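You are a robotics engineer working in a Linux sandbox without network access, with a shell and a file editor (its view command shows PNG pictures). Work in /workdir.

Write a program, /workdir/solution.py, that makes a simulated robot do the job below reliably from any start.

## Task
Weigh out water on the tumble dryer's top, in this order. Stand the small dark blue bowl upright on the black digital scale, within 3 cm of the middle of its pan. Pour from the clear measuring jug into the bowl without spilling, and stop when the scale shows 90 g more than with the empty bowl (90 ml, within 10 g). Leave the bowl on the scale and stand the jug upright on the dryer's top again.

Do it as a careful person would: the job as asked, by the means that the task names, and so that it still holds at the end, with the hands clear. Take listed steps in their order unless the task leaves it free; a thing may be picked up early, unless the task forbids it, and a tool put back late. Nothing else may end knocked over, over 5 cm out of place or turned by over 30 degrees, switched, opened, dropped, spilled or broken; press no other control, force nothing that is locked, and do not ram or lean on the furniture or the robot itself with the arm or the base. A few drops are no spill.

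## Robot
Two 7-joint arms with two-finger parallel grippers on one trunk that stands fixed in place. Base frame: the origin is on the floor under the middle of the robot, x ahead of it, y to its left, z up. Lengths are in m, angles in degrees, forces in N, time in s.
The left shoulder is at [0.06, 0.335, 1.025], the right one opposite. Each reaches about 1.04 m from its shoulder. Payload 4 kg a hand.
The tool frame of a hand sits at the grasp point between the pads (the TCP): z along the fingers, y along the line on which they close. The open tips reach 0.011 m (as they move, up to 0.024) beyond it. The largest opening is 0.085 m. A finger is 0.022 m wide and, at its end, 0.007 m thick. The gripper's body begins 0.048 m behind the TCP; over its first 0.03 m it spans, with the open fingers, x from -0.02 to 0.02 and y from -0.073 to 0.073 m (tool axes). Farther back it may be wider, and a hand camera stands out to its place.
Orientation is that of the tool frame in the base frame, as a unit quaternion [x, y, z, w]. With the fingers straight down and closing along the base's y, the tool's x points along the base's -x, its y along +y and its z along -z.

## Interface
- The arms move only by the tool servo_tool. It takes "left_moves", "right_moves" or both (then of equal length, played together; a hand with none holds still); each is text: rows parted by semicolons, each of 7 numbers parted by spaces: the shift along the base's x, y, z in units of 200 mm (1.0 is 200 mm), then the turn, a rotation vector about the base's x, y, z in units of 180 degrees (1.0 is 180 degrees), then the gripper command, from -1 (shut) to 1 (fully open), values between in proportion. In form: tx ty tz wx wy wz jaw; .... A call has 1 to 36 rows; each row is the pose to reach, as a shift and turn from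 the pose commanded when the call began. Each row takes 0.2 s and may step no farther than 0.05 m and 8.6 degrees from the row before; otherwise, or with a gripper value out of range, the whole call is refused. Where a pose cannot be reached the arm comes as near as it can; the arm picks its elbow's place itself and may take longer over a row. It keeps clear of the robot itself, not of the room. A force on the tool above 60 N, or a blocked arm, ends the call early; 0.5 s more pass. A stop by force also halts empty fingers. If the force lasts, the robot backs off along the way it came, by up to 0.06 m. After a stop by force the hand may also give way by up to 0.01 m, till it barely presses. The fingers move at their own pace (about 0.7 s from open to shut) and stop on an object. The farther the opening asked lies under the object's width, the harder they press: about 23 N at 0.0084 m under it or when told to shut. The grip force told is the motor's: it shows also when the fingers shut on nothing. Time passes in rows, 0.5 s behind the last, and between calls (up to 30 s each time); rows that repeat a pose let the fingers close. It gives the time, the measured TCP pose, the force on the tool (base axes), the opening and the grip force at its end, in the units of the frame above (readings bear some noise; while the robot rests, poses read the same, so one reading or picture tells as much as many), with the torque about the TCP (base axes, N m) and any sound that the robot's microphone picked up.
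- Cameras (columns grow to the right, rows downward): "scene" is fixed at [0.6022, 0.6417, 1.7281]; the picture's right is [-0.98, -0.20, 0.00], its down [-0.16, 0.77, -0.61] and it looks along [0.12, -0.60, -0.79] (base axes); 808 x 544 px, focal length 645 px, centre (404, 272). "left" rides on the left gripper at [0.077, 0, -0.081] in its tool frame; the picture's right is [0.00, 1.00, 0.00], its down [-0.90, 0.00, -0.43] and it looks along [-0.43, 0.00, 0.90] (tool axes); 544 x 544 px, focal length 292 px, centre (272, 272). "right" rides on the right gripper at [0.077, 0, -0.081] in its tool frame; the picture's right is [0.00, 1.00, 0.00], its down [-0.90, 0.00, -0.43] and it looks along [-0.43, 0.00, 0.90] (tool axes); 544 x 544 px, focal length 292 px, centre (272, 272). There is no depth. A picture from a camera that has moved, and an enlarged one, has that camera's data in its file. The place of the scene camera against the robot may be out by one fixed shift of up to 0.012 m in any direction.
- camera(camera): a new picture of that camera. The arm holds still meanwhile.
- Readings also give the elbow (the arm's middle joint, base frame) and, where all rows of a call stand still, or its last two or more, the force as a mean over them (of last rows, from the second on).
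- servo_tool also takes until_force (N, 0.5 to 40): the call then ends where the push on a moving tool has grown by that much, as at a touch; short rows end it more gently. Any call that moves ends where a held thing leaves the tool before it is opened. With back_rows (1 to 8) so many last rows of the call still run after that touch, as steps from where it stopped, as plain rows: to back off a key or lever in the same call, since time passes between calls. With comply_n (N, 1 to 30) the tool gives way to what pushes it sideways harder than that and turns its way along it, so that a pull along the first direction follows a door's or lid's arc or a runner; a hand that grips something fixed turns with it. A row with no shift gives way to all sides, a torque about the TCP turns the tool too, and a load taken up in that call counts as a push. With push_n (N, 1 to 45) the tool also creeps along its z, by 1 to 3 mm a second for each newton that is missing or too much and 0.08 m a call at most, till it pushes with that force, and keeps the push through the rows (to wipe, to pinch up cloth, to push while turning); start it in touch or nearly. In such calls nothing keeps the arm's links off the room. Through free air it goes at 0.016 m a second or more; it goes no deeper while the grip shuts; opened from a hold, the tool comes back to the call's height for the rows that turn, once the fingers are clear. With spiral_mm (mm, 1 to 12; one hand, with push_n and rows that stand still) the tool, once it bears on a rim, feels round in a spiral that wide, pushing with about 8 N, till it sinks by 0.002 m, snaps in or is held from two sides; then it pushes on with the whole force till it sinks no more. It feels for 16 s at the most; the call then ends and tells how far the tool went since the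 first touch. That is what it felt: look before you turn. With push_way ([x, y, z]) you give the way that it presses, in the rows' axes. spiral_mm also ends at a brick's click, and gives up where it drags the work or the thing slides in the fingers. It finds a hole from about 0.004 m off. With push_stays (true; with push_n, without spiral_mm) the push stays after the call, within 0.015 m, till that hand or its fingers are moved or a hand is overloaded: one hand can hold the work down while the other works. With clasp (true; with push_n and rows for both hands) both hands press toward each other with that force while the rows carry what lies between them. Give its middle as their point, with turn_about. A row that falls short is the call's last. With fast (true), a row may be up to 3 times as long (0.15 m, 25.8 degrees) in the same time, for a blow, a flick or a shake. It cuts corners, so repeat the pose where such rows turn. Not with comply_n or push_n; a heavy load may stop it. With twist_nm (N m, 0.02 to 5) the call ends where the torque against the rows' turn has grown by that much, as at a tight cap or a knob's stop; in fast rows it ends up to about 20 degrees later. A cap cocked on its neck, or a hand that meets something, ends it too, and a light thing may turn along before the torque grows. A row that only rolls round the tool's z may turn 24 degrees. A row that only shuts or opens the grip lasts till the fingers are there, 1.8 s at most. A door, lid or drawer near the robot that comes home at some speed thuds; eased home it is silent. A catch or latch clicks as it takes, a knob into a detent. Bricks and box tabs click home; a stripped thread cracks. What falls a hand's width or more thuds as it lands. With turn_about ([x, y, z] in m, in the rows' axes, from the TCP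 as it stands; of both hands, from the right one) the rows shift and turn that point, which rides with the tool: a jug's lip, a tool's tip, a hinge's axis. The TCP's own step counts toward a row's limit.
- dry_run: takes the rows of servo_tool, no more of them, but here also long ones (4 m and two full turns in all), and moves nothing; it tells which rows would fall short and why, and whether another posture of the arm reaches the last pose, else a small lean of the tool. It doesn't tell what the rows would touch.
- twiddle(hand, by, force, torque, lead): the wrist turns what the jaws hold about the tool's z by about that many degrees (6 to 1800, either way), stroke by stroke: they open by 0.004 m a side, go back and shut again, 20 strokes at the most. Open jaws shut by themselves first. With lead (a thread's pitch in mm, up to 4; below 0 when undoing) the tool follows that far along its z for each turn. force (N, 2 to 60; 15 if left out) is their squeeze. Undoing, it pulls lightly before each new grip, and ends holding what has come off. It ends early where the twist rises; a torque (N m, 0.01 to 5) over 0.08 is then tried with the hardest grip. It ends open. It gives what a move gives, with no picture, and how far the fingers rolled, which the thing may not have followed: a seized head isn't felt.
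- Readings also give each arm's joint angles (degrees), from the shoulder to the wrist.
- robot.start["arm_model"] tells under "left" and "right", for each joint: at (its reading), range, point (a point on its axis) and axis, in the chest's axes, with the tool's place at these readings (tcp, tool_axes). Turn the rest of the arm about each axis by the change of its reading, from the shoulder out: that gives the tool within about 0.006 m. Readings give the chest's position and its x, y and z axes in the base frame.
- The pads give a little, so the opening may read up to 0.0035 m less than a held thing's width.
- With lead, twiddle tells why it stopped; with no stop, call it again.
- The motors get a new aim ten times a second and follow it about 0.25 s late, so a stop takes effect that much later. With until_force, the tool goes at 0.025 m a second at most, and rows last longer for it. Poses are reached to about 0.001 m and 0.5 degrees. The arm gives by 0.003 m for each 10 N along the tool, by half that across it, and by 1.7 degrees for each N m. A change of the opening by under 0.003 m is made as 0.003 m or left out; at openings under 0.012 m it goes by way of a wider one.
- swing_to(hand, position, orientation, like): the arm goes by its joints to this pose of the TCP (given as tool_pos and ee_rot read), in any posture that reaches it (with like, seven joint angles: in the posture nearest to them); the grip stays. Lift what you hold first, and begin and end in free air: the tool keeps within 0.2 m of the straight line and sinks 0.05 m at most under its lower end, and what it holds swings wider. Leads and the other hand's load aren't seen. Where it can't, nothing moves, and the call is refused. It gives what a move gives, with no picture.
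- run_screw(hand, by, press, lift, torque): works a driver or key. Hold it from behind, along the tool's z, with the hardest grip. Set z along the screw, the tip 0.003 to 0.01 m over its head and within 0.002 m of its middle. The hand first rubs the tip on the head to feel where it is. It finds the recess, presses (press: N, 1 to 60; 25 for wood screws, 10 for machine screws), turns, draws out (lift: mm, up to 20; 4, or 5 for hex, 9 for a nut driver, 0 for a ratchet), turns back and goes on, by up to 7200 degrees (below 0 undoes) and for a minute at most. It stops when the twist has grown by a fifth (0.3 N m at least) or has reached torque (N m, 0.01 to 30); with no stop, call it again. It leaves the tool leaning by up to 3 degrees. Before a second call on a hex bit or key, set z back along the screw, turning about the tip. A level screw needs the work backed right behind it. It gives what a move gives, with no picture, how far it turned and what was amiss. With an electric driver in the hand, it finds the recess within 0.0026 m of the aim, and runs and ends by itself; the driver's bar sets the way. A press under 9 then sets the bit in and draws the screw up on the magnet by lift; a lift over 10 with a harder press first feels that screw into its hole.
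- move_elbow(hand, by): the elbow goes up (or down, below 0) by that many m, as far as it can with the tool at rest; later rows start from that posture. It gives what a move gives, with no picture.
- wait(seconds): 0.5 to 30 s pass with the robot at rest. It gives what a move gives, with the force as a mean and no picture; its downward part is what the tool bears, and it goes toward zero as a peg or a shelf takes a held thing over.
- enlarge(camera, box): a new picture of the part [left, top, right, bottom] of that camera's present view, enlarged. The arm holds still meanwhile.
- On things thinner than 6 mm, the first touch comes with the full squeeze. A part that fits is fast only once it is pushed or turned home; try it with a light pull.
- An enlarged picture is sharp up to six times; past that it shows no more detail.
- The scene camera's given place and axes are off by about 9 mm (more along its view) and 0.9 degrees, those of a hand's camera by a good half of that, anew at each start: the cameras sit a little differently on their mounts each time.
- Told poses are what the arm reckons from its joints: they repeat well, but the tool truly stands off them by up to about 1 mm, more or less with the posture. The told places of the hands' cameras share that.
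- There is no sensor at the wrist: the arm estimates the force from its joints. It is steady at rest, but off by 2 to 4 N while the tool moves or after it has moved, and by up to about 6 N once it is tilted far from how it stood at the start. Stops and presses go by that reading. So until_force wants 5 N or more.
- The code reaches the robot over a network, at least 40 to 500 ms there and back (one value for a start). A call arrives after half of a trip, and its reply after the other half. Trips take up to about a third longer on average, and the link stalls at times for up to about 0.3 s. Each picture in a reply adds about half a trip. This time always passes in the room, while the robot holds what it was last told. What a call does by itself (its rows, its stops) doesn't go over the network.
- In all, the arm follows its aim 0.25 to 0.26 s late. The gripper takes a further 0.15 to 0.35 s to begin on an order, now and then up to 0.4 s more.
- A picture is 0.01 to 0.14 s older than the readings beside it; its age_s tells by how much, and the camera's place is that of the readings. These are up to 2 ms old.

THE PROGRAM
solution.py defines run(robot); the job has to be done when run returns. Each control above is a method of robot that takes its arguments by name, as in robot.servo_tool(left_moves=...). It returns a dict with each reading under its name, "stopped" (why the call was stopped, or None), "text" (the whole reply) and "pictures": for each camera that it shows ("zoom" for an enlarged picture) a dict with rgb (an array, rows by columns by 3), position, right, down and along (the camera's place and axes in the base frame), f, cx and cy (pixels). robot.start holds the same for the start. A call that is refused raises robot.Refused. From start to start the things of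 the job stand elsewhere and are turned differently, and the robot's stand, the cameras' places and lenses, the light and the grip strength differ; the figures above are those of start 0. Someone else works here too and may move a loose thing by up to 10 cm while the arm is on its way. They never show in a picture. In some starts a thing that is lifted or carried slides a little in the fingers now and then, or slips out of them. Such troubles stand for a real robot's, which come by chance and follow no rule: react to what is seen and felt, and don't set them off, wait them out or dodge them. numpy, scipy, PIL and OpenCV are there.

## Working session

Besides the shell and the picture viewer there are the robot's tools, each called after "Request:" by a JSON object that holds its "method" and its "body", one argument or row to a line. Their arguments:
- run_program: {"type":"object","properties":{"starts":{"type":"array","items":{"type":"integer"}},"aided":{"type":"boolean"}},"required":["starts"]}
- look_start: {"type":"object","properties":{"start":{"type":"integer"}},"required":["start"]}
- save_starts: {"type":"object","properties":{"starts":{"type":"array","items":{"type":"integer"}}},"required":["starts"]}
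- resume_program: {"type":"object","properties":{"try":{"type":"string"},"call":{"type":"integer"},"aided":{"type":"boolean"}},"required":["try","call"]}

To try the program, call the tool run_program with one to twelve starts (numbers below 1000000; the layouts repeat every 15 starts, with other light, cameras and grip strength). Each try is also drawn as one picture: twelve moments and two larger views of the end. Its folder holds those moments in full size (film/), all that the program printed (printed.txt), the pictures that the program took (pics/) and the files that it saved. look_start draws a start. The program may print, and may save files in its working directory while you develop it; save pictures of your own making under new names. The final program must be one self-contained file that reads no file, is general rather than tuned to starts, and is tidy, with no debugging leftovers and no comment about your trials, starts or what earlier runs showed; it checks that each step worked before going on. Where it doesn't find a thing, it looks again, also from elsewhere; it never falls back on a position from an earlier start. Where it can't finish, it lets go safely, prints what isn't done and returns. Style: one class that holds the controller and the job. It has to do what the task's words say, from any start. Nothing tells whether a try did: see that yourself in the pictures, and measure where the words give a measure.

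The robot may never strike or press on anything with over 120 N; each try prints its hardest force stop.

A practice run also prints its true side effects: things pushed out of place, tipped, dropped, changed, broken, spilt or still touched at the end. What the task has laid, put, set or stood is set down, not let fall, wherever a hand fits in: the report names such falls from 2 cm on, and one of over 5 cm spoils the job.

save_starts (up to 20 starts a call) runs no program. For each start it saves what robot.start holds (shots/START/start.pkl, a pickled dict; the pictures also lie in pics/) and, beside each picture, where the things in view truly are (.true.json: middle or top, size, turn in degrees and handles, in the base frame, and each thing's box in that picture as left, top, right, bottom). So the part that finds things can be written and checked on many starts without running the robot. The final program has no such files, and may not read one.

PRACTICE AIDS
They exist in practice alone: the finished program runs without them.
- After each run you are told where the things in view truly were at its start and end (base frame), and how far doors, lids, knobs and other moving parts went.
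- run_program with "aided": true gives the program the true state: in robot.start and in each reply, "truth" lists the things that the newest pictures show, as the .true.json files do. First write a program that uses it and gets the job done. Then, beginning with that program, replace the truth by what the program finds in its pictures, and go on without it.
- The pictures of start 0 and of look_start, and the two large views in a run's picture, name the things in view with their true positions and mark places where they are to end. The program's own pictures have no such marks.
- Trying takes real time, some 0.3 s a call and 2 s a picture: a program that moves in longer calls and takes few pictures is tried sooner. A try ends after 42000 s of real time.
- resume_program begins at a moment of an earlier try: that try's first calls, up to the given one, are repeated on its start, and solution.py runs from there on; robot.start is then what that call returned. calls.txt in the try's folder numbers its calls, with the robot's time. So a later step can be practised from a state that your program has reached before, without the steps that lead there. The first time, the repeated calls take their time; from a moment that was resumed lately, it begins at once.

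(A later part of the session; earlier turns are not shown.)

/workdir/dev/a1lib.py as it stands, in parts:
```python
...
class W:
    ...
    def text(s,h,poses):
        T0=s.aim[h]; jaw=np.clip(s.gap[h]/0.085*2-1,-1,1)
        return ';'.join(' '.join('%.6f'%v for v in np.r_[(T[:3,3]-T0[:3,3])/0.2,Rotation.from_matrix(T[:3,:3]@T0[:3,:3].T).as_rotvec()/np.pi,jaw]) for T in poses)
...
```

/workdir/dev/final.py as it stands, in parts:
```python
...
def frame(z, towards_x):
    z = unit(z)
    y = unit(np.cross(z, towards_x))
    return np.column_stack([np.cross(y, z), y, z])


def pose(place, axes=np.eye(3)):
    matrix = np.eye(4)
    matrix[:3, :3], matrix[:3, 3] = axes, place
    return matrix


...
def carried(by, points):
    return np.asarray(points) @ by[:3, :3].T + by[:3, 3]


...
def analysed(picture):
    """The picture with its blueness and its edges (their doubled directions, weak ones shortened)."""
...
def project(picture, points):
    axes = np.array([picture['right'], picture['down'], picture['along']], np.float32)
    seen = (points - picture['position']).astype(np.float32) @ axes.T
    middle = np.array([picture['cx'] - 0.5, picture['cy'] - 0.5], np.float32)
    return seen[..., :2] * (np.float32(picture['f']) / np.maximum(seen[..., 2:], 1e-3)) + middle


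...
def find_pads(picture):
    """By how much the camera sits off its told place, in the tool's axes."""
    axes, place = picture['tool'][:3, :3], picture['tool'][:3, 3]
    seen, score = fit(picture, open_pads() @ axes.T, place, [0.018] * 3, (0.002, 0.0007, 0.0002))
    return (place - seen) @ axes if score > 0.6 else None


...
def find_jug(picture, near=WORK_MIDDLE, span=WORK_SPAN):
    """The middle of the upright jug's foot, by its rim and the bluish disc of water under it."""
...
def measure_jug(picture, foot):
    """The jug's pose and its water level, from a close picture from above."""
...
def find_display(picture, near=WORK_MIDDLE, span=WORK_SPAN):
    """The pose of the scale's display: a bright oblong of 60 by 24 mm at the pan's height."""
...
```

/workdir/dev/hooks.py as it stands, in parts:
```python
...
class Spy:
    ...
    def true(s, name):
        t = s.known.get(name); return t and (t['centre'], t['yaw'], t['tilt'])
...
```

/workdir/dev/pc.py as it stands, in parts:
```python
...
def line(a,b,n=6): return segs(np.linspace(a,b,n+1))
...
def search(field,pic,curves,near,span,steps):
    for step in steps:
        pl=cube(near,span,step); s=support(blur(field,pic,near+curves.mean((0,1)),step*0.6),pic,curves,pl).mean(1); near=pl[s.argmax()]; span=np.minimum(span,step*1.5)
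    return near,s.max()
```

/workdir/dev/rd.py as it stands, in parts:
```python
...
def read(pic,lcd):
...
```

View /workdir/dev/endcheck_023.png

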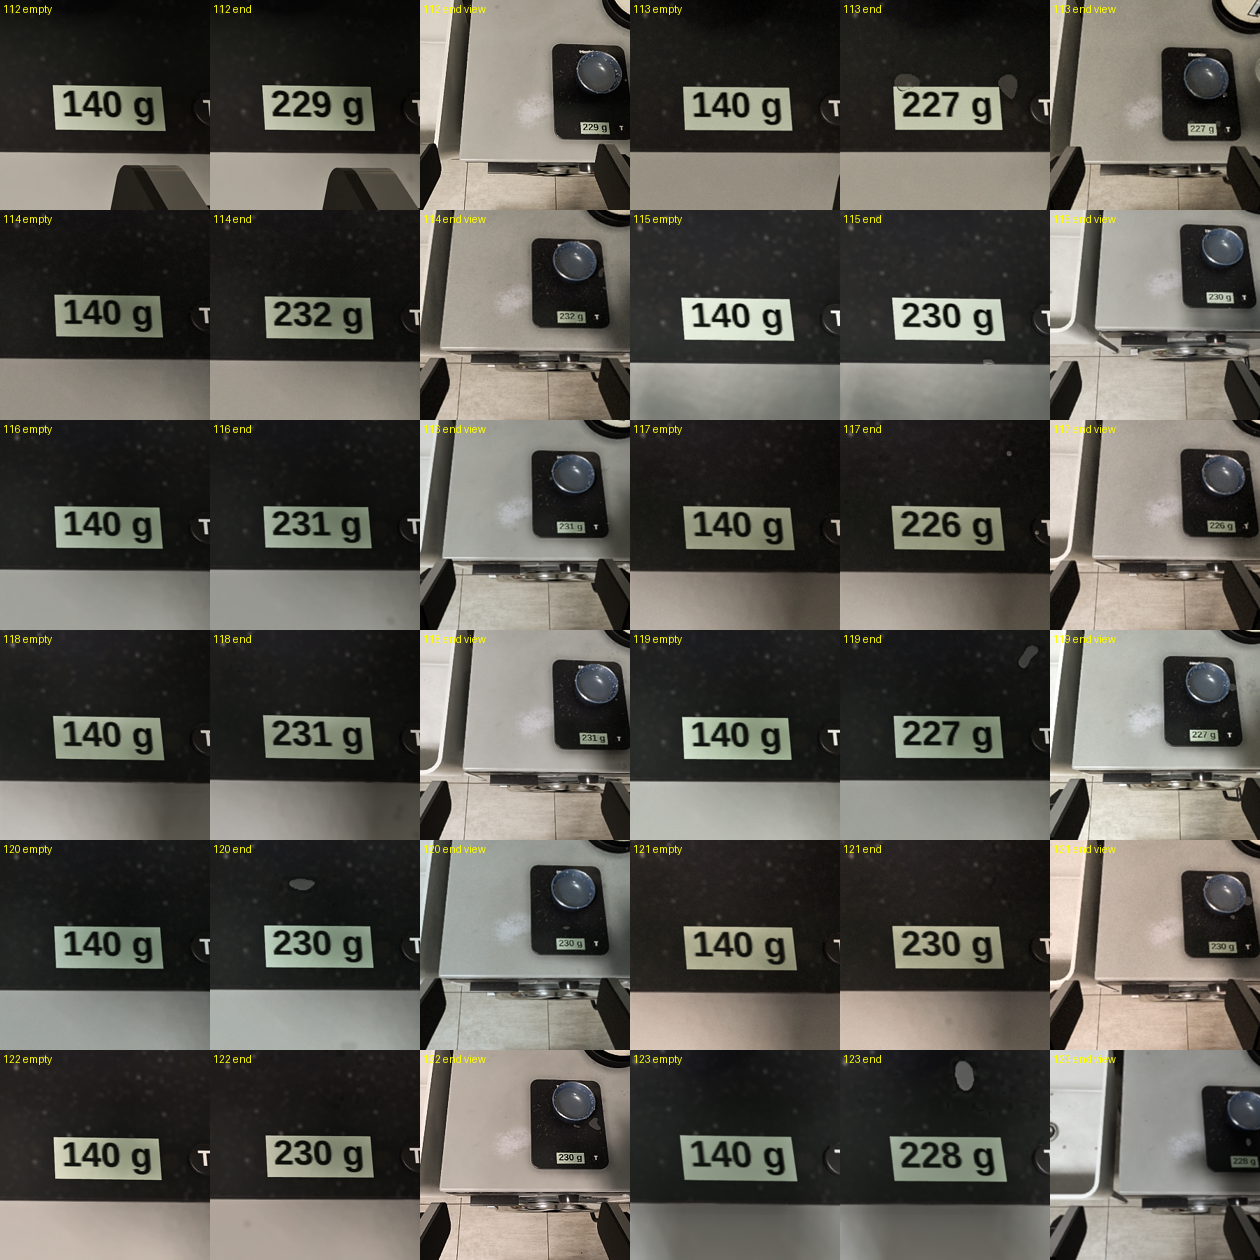

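View /workdir/dev/ends_023.png

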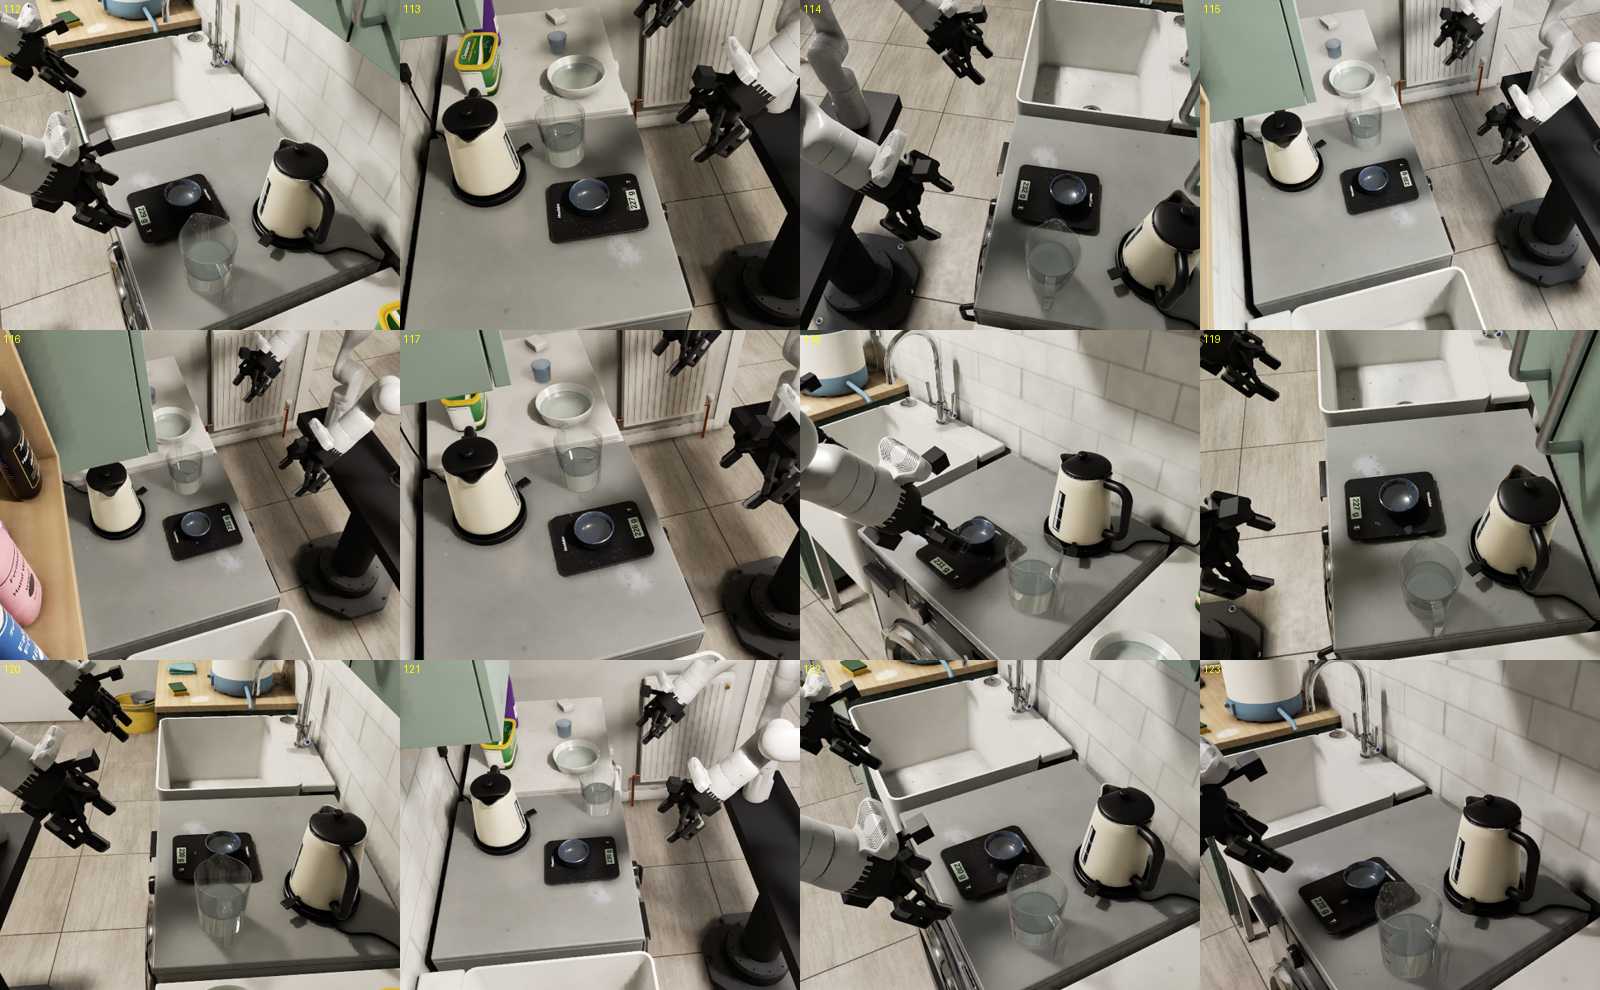

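View /workdir/runs/023_start120/film.png

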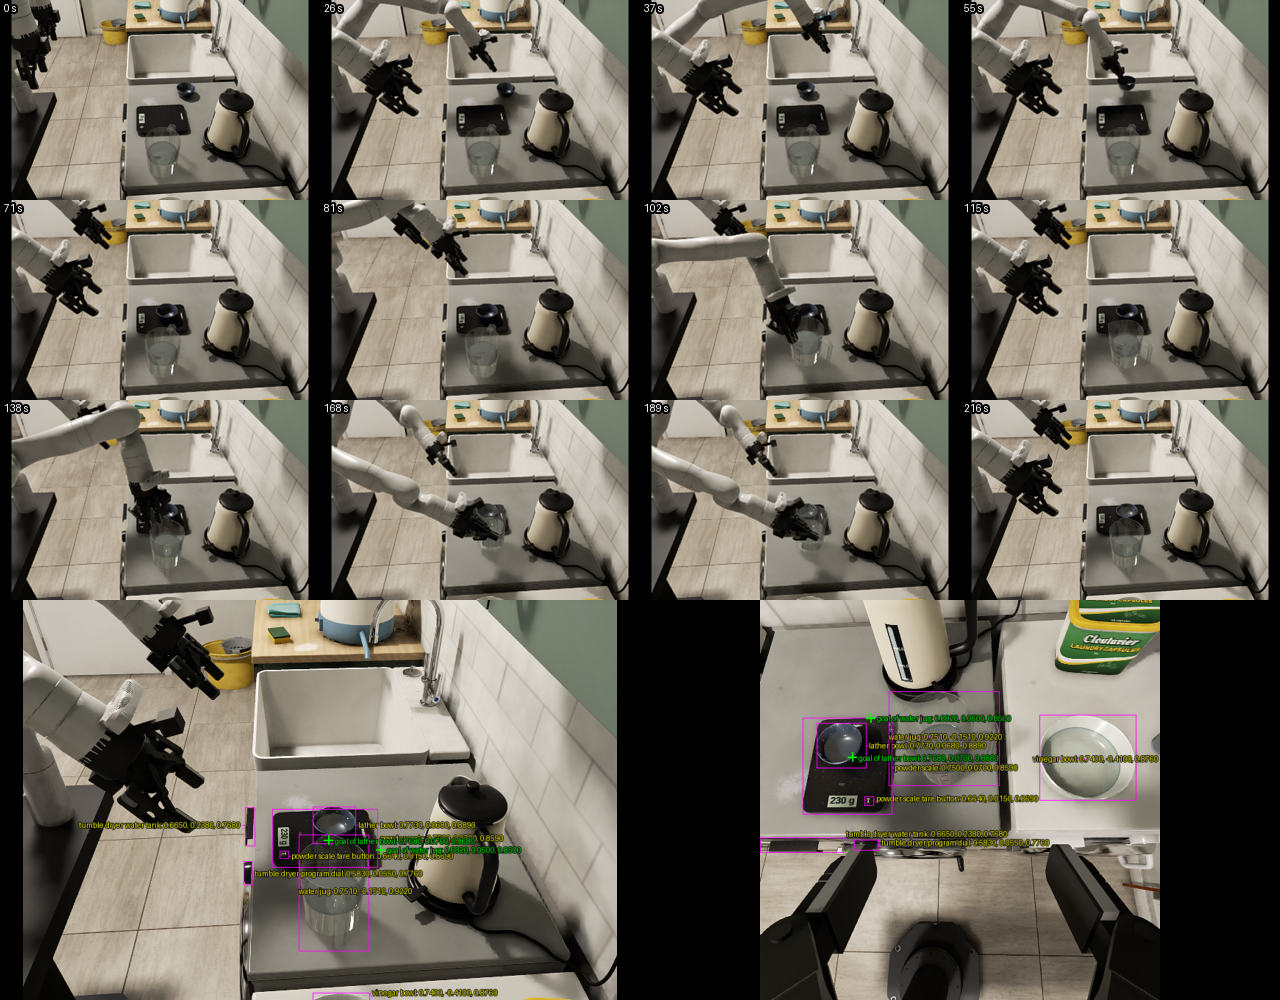

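```bash
cd /workdir && cat > dev/drops.py <<'EOF'
import sys, glob, os, json
import numpy as np, cv2
from PIL import Image, ImageDraw
sys.path.insert(0, 'dev')
import final as F
run = sys.argv[1]
dirs = sorted(glob.glob('runs/%s_start*' % run))
def load(p):
    j = json.load(open(p[:-4] + '.json'))
    j = {k: (np.array(v) if isinstance(v, list) else v) for k, v in j.items()}
    j['rgb'] = np.array(Image.open(p).convert('RGB'))
    return j
sheet = Image.new('RGB', (4 * 400, 3 * 400))
for i, d in enumerate(dirs):
    pics = sorted(glob.glob(d + '/pics/*_left.png'), key=lambda p: int(os.path.basename(p).split('_')[0]))
    pic = load(pics[-2])
    disp = F.find_display(pic)
    if disp is None:
        print(d, 'no display'); continue
    plane = disp @ F.pose([0.08, -0.03, 0])
    n, step = 400, 0.0007
    ahead, left = np.meshgrid(*[((n - 1) / 2 - np.arange(n)) * step] * 2, indexing='ij')
    pts = F.carried(plane, np.stack([ahead, left, 0 * left], -1))
    im = cv2.remap(pic['rgb'], F.project(pic, pts), None, cv2.INTER_CUBIC)
    im = Image.fromarray(np.uint8(255 * (im / 255.) ** 0.7))
    dr = ImageDraw.Draw(im); dr.text((3, 3), d.split('start')[1], fill=(255, 255, 0)); dr.line((10, 390, 10 + 0.02 / step, 390), fill=(255, 0, 0), width=2)
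    sheet.paste(im, (400 * (i % 4), 400 * (i // 4)))
sheet.save('dev/drops_%s.png' % run)
EOF
python dev/drops.py 023; python dev/drops.py 020; ls dev | tr '\n' ' '; ls runs | sed 's/_start.*//' | uniq -c | tr '\n' ' '; grep -il "spil" -r runs/*/log.txt runs/*/printed.txt 2>/dev/null | head
```

```text
a1.py a1lib.py a2.py base.py cal.py dig.py dig2.py drops.py drops_020.png drops_023.png e1.py e2.py e3.py endcheck.py endcheck_023.png ends_023.png final.py final_v1.py final_v2.py flow.py g1.py hooks.py kin.py mk.sh mont.py p1.py p2.py p3.py pc.py rd.py sc.py solution_hooked_prev.py t1.py t102.py tb.py tb2.py tb3.py tf0.py tf1.py tf2.py tfin.py th.py tj.py tj0.py tj1.py tj2.py tj3.py tj4.py tl.py tl2.py ts.py ts2.py util.py v102.png       1 002       1 003       1 004       1 005       1 006       1 007       1 008       1 009       1 010       1 011       4 012      11 013       1 014       8 015       1 016       6 017      12 018       6 019      12 020      12 021      12 022      12 023 
```

View /workdir/dev/drops_023.png

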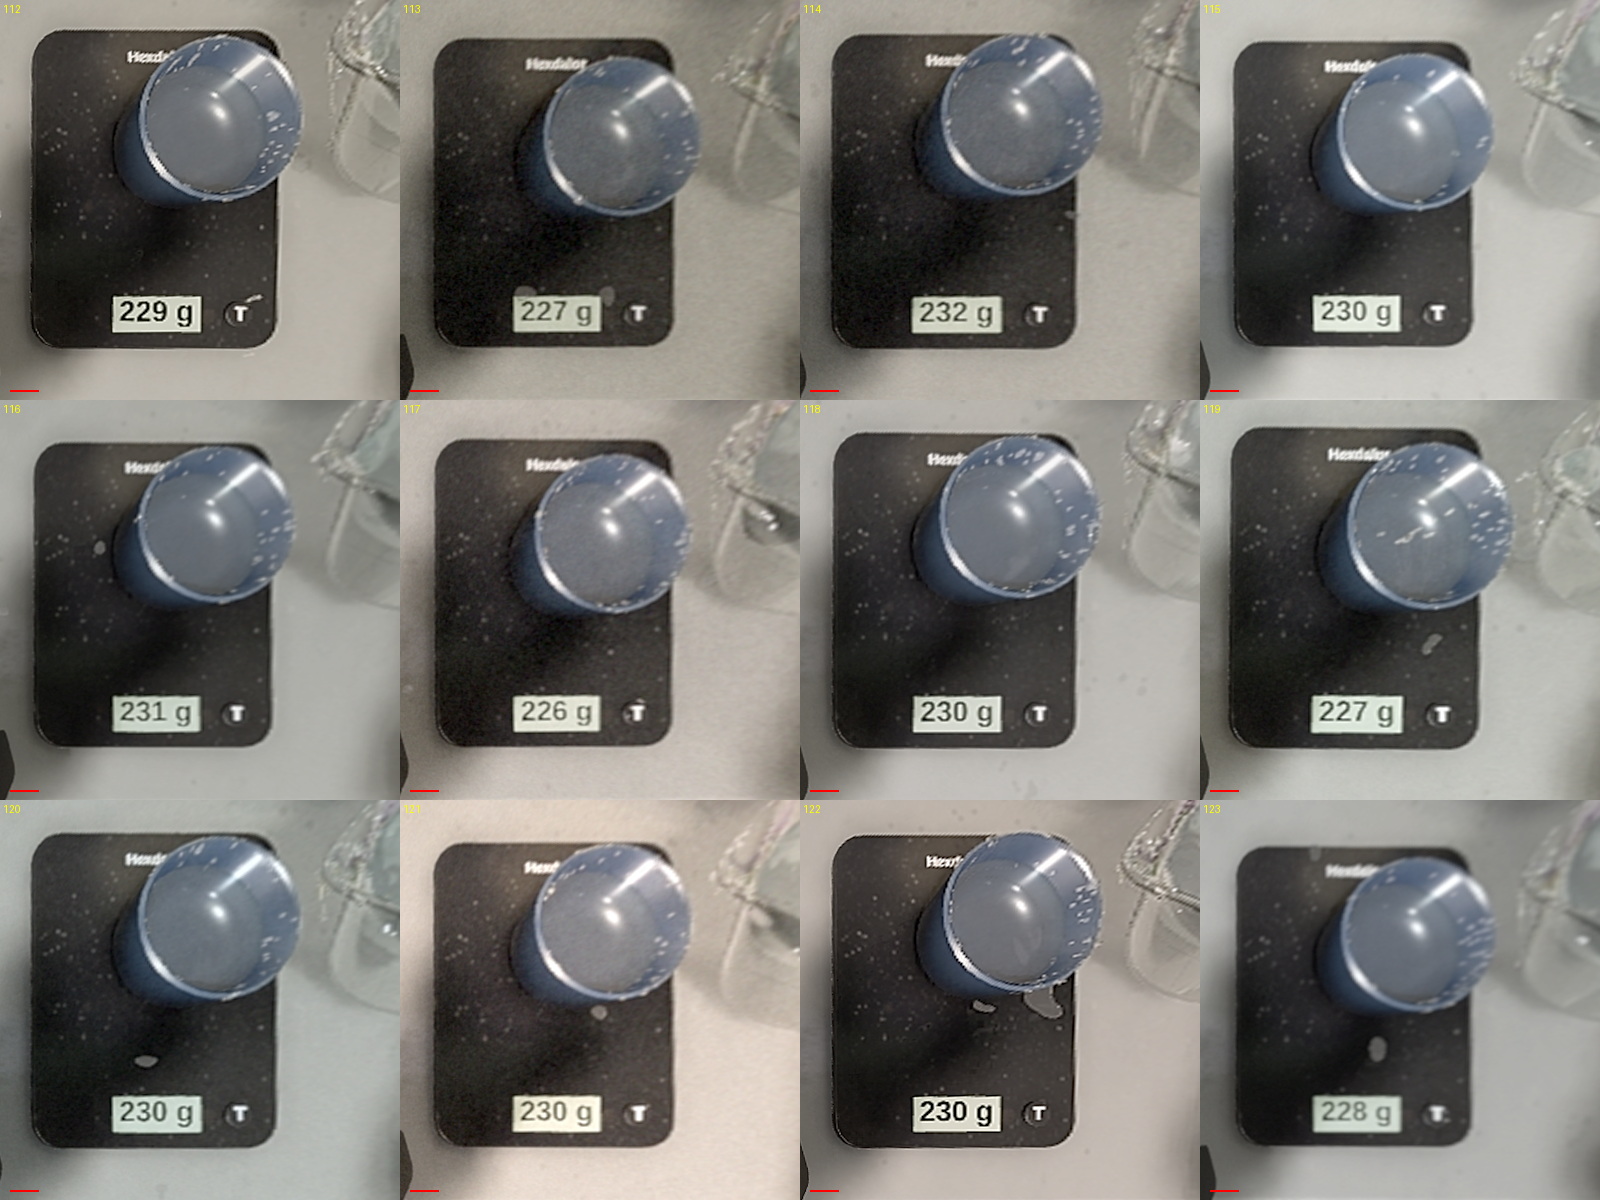

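```bash
cd /workdir && cat dev/hooks.py | head -120; cat dev/mk.sh; ls runs/018_start*/ | head -40; cat dev/flow.py | head -60
```

```text
# ---- development hooks
import sys, pickle
class Spy:
    def __init__(s, robot):
        s.r = robot; s.start = robot.start; s.Refused = robot.Refused; s.n = 0; s.known = {}; s.w = None; s.calls = 0
    def __getattr__(s, name):
        def call(**kw):
            f = sys._getframe(1); chain = []
            while f and len(chain) < 5:
                if f.f_code.co_name not in ('play', 'move', 'inner', 'run', 'weigh_out', '<genexpr>'): chain.append(f.f_code.co_name)
                f = f.f_back
            chain = [c for c in chain if hasattr(type(s.w), c)][:3]; s.calls += 1
            try: r = getattr(s.r, name)(**kw)
            except s.Refused as e: print('REFUSED', name, chain, e); raise
            for t in r.get('truth', []): s.known[t['name']] = t
            if name in ('servo_tool', 'swing_to'):
                h = kw.get('hand') or ('left' if 'left_moves' in kw else 'right')
                print('#%d t%.1f' % (s.calls, r['clock']), name[:5], h[0], '<'.join(chain), r[h + '_tool_pos'], 'F', r[h + '_wrist_force'], 'gap', r[h + '_finger_gap'], 'q', np.round(r[h + '_joint angles']).astype(int).tolist(), ('STOP ' + r['stopped'][:110]) if r['stopped'] else '')
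                extra = {k: v for k, v in r.items() if not k.startswith(('left_', 'right_', 'chest')) and 'joints allow' not in k and k not in ('text', 'truth', 'pictures', 'clock', 'stopped')}
                if extra: print('   TEXT', str(extra)[:300])
            elif name == 'dry_run':
                if 'every row is in reach' not in r['text']: print('DRY', chain, r['text'][:260])
            elif name in ('camera', 'enlarge'):
                cam = kw['camera']; pic = r['pictures']['zoom' if name == 'enlarge' else cam]; s.n += 1
                tag = ([c for c in chain if c not in ('picture', 'enlarged')] or ['x'])[0] + ('Z' if name == 'enlarge' else '')
                pickle.dump(dict(pic=dict(pic, rgb=cv2.imencode('.png', pic['rgb'])[1]), cam=cam, tag=tag, truth=dict(s.known), tool=s.w.tool(cam) if cam != 'scene' else None, offset=s.w.camera_offset.get(cam),
                                 tools={h: s.w.tool(h) for h in SHOULDER}, tilt=s.w.tilt), open('d%03d_%s_%s.pkl' % (s.n, cam, tag), 'wb'))
            return r
        return call
    def true(s, name):
        t = s.known.get(name); return t and (t['centre'], t['yaw'], t['tilt'])
def logged(name):
    fn = globals()[name]
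    def inner(*a, **k):
        r = fn(*a, **k); v = r
        if isinstance(r, tuple): v = (r[0][:3, 3].round(4).tolist(), round(azimuth(r[0][:3, 0]), 1), round(r[1], 4))
        elif isinstance(r, np.ndarray): v = (r[:3, 3] if r.ndim == 2 else r).round(4).tolist()
        print('  pic%d' % SPY.n, name, v, SPY.true('lather bowl') if 'bowl' in name else SPY.true('water jug') if 'jug' in name else ''); return r
    globals()[name] = inner
for n in ('find_pads', 'find_bowl', 'find_jug', 'measure_jug', 'read_display'): logged(n)
class Dev(WaterWeigher):
    def play(s, hand, poses, **k):
        ok = super().play(hand, poses, **k)
        if not ok and not s.state['stopped']: print('   SHORT', [np.round(c, 4) for c in change(s.tool(hand), poses[-1])])
        return ok
    def jug_is_there(s):
        r = super().jug_is_there(); print('  there', r, SPY.true('water jug')); return r
    def tilt_through(s, tilts):
        r = super().tilt_through(tilts); print('  TILT max %.2f end %.2f rows %d' % (max(tilts), tilts[-1], len(tilts)), r); return r
    def watch(s):
        r = super().watch(); print('  WATCH', r, s.grams, 'tilt %.1f' % s.tilt, SPY.true('water jug')); return r
    def pour(s):
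        if POUR: return super().pour()
        s.watch(); s.picture('right'); s.tilt_to(35, 3.0); s.bowl_under_lip(); s.picture('right'); s.tare -= 90
def profile(f, event, arg):
    if event != 'return': return
    n = f.f_code.co_name
    if n not in ('find_pads', 'find_bowl', 'find_jug', 'measure_jug', 'jug_is_there', 'find_display'): return
    L = f.f_locals; up = f.f_back
    while up.f_code.co_name in ('inner', n): up = up.f_back
    tag = 'SCORE %s %s pic%d' % (n, up.f_code.co_name, SPY.n)
    if n in ('find_bowl', 'find_jug'):
        sc, pl = L['scores'], L['places']; far = np.linalg.norm((pl - pl[sc.argmax()])[:, :2], axis=1) > 0.03
        print(tag, '%.2f next %.2f' % (sc.max(), sc[far].max() if far.any() else 0))
    elif n == 'measure_jug': print(tag, '%.2f ratio %.2f' % (L['score'], L['scores'].max() / L['scores'][abs(wrap(L['angles'] - L['angle'])) > 20].max()))
    elif n == 'find_display': print(tag, '%.1f' % -L['least'])
    elif 'score' in L: print(tag, '%.2f' % L['score'], ('off %.1f' % (1000 * apart(L['seen'], L['self'].jug[:3, 3]))) if n == 'jug_is_there' else '')
def run(robot):
    sys.setprofile(profile)
    global SPY
    out = sys.stdout; sys.stdout = open('log.txt', 'w', buffering=1)
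    SPY = Spy(robot); w = Dev(SPY); SPY.w = w; w.run(); sys.stdout = out; sys.setprofile(None)
#!/bin/bash
cd /workdir/dev; { cat final.py hooks.py; echo "POUR = $1"; } > ../solution.py; python -m py_compile ../solution.py && echo built
runs/018_start31/:
calls.txt
film
film.png
pics
printed.txt
solution.py

runs/018_start37/:
calls.txt
film
film.png
pics
printed.txt
solution.py

runs/018_start38/:
calls.txt
film
film.png
pics
printed.txt
solution.py

runs/018_start44/:
calls.txt
film
film.png
pics
printed.txt
solution.py

runs/018_start45/:
calls.txt
film
film.png
pics
printed.txt
solution.py

import numpy as np
from scipy.optimize import least_squares
def sim(knots,par,dt=0.05):
    th0,A,k,p=par; t=np.arange(knots[0][0],knots[-1][0],dt); th=np.interp(t-0.25,*zip(*knots)); v=0; out=[]
    for a in th:
        x=A*(np.tan(np.radians(a))-np.tan(np.radians(th0)))-v; v+=dt*k*(max(x,0)/100)**p; out.append(v)
    return t,np.array(out)
K9=[(144,43.5)]
for te,a in [(146.8,45),(148.7,46.5),(157.7,48),(169.5,49.5),(182.1,51)]: K9+=[(te-0.95,K9[-1][1]),(te-0.55,a)]
K9+=[(193.3,51),(193.9,43),(196,43)]
R9=[(147.1,140),(149.0,143),(150.8,144),(152.6,145),(154.4,146),(156.2,146),(158,151),(160.2,158),(162,159),(163.8,161),(168.1,165),(169.8,170),(172.1,181),(173.9,187),(175.7,192),(180,199),(182.4,211),(184.6,222),(186.4,226),(188.2,229),(192.5,234)]
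K10=[(135.9,40),(137.55,52),(138.6,52),(139.2,40),(141,40)]
def res(par):
    t,v=sim(K9,par); r=[np.interp(a-0.25,t,v)-(g-140)*1.02 for a,g in R9]; return np.r_[r,(sim(K10,par)[1][-1]-49)*2]
if __name__=='__main__':
    f=least_squares(res,[44.5,560,12,2.5]); print(f.x,f.fun.round(1))
```

```bash
cd /workdir && cat > dev/levels.py <<'EOF'
import sys, glob, os, json, re
import numpy as np
from PIL import Image
sys.path.insert(0, 'dev')
import final as F
def load(p, off=np.zeros(3)):
    j = json.load(open(p[:-4] + '.json'))
    j = {k: (np.array(v) if isinstance(v, list) else v) for k, v in j.items()}
    j['rgb'] = np.array(Image.open(p).convert('RGB'))
    cam = F.pose(j['position'], np.column_stack([-j['down'], j['right'], j['along']]))
    j['tool'] = cam @ np.linalg.inv(F.pose(F.CAMERA_PLACE, F.frame(F.CAMERA_ALONG, (1, 0, 0))))
    j['position'] = j['position'] + j['tool'][:3, :3] @ off
    return F.analysed(j)
def volume(h):
    r0, r1 = 0.0476, 0.0476 + 0.055 * h
    return np.pi * h / 3 * (r0 * r0 + r0 * r1 + r1 * r1) * 1e6
for run in sys.argv[1:]:
  for d in sorted(glob.glob('runs/%s_start*' % run)):
    pics = sorted(glob.glob(d + '/pics/*.png'), key=lambda p: int(os.path.basename(p).split('_')[0]))[3:]
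    names = [os.path.basename(p).split('_')[1][:-4] for p in pics]
    off = F.find_pads(load(pics[names.index('right')]))
    off = np.zeros(3) if off is None else off
    out = []
    for k in range(len(pics) - 2):
        if names[k] == 'right' and names[k + 1] == 'zoom' and names[k + 2] != 'zoom':
            foot = F.find_jug(load(pics[k], off))
            m = None if foot is None else F.measure_jug(load(pics[k + 1], off), foot)
            out.append(None if m is None else round(m[1] * 1000, 1))
    g = re.search(r'(\d+) g', open(d + '/printed.txt').read()).group(1)
    ok = [o for o in out if o]
    print(d[5:], out, 'scale', g, 'jug lost %.0f' % (volume(np.median(ok[:-1]) / 1000) - volume(ok[-1] / 1000)) if len(ok) > 1 else '')
EOF
python dev/levels.py 023 020; python - <<'EOF'
import json,glob
f=sorted(glob.glob('/workdir/shots/*/pics/*scene.true.json'))[:1]
for p in f:
    t=json.load(open(p))
    t=t if isinstance(t,list) else t.get('things',t)
    for x in t:
        if 'jug' in str(x.get('name','')): print(x)
EOF
```

```text
023_start112 [np.float64(81.0), np.float64(80.5), np.float64(70.5)] scale 89 jug lost 86
023_start113 [np.float64(80.5), np.float64(70.5)] scale 87 jug lost 84
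023_start114 [np.float64(82.0), np.float64(82.0), np.float64(82.0), np.float64(71.5)] scale 92 jug lost 89
023_start115 [np.float64(81.0), np.float64(81.0), np.float64(70.5)] scale 90 jug lost 88
023_start116 [np.float64(81.0), np.float64(80.5), np.float64(81.0), np.float64(70.0)] scale 91 jug lost 93
023_start117 [np.float64(81.0), np.float64(80.5), np.float64(79.5), np.float64(70.0)] scale 86 jug lost 88
023_start118 [np.float64(82.0), np.float64(81.5), np.float64(71.0)] scale 91 jug lost 91
023_start119 [np.float64(79.0), np.float64(68.5)] scale 87 jug lost 88
023_start120 [None, None, None, None, np.float64(82.0), np.float64(81.5), np.float64(81.5), np.float64(71.0)] scale 90 jug lost 88
023_start121 [np.float64(81.0), np.float64(70.5)] scale 90 jug lost 88
023_start122 [np.float64(82.0), np.float64(81.5), np.float64(81.5), np.float64(71.0)] scale 90 jug lost 88
023_start123 [np.float64(81.5), np.float64(81.5), np.float64(71.0)] scale 88 jug lost 88
020_start100 [np.float64(81.0), np.float64(81.5), np.float64(71.0)] scale 89 jug lost 86
020_start101 [np.float64(80.5), np.float64(80.5), np.float64(79.5), np.float64(69.5)] scale 89 jug lost 92
020_start102 [] scale 0 
020_start103 [np.float64(81.5), np.float64(81.5), np.float64(70.5)] scale 90 jug lost 93
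020_start104 [np.float64(81.5), np.float64(71.0)] scale 90 jug lost 88
020_start105 [np.float64(81.0), np.float64(81.0), np.float64(70.5)] scale 88 jug lost 88
020_start106 [np.float64(82.0), np.float64(72.0)] scale 90 jug lost 84
020_start107 [np.float64(80.5), np.float64(80.0), np.float64(79.5), np.float64(69.0)] scale 88 jug lost 92
020_start108 [np.float64(80.5), np.float64(81.0), np.float64(70.5)] scale 88 jug lost 86
020_start109 [np.float64(81.0), np.float64(80.5), np.float64(69.5)] scale 91 jug lost 95
020_start110 [np.float64(81.0), np.float64(80.5), np.float64(70.0)] scale 91 jug lost 90
020_start111 [np.float64(81.0), np.float64(80.0), np.float64(71.0)] scale 85 jug lost 80
{'name': 'water jug', 'centre': [0.741, -0.163, 0.922], 'size': [0.173, 0.12, 0.145], 'yaw': 62.0, 'tilt': 0, 'foot_top_z': [0.85, 0.995], 'handles': [[0.778, -0.092, 0.93]], 'box': [388, 119, 467, 223]}
```

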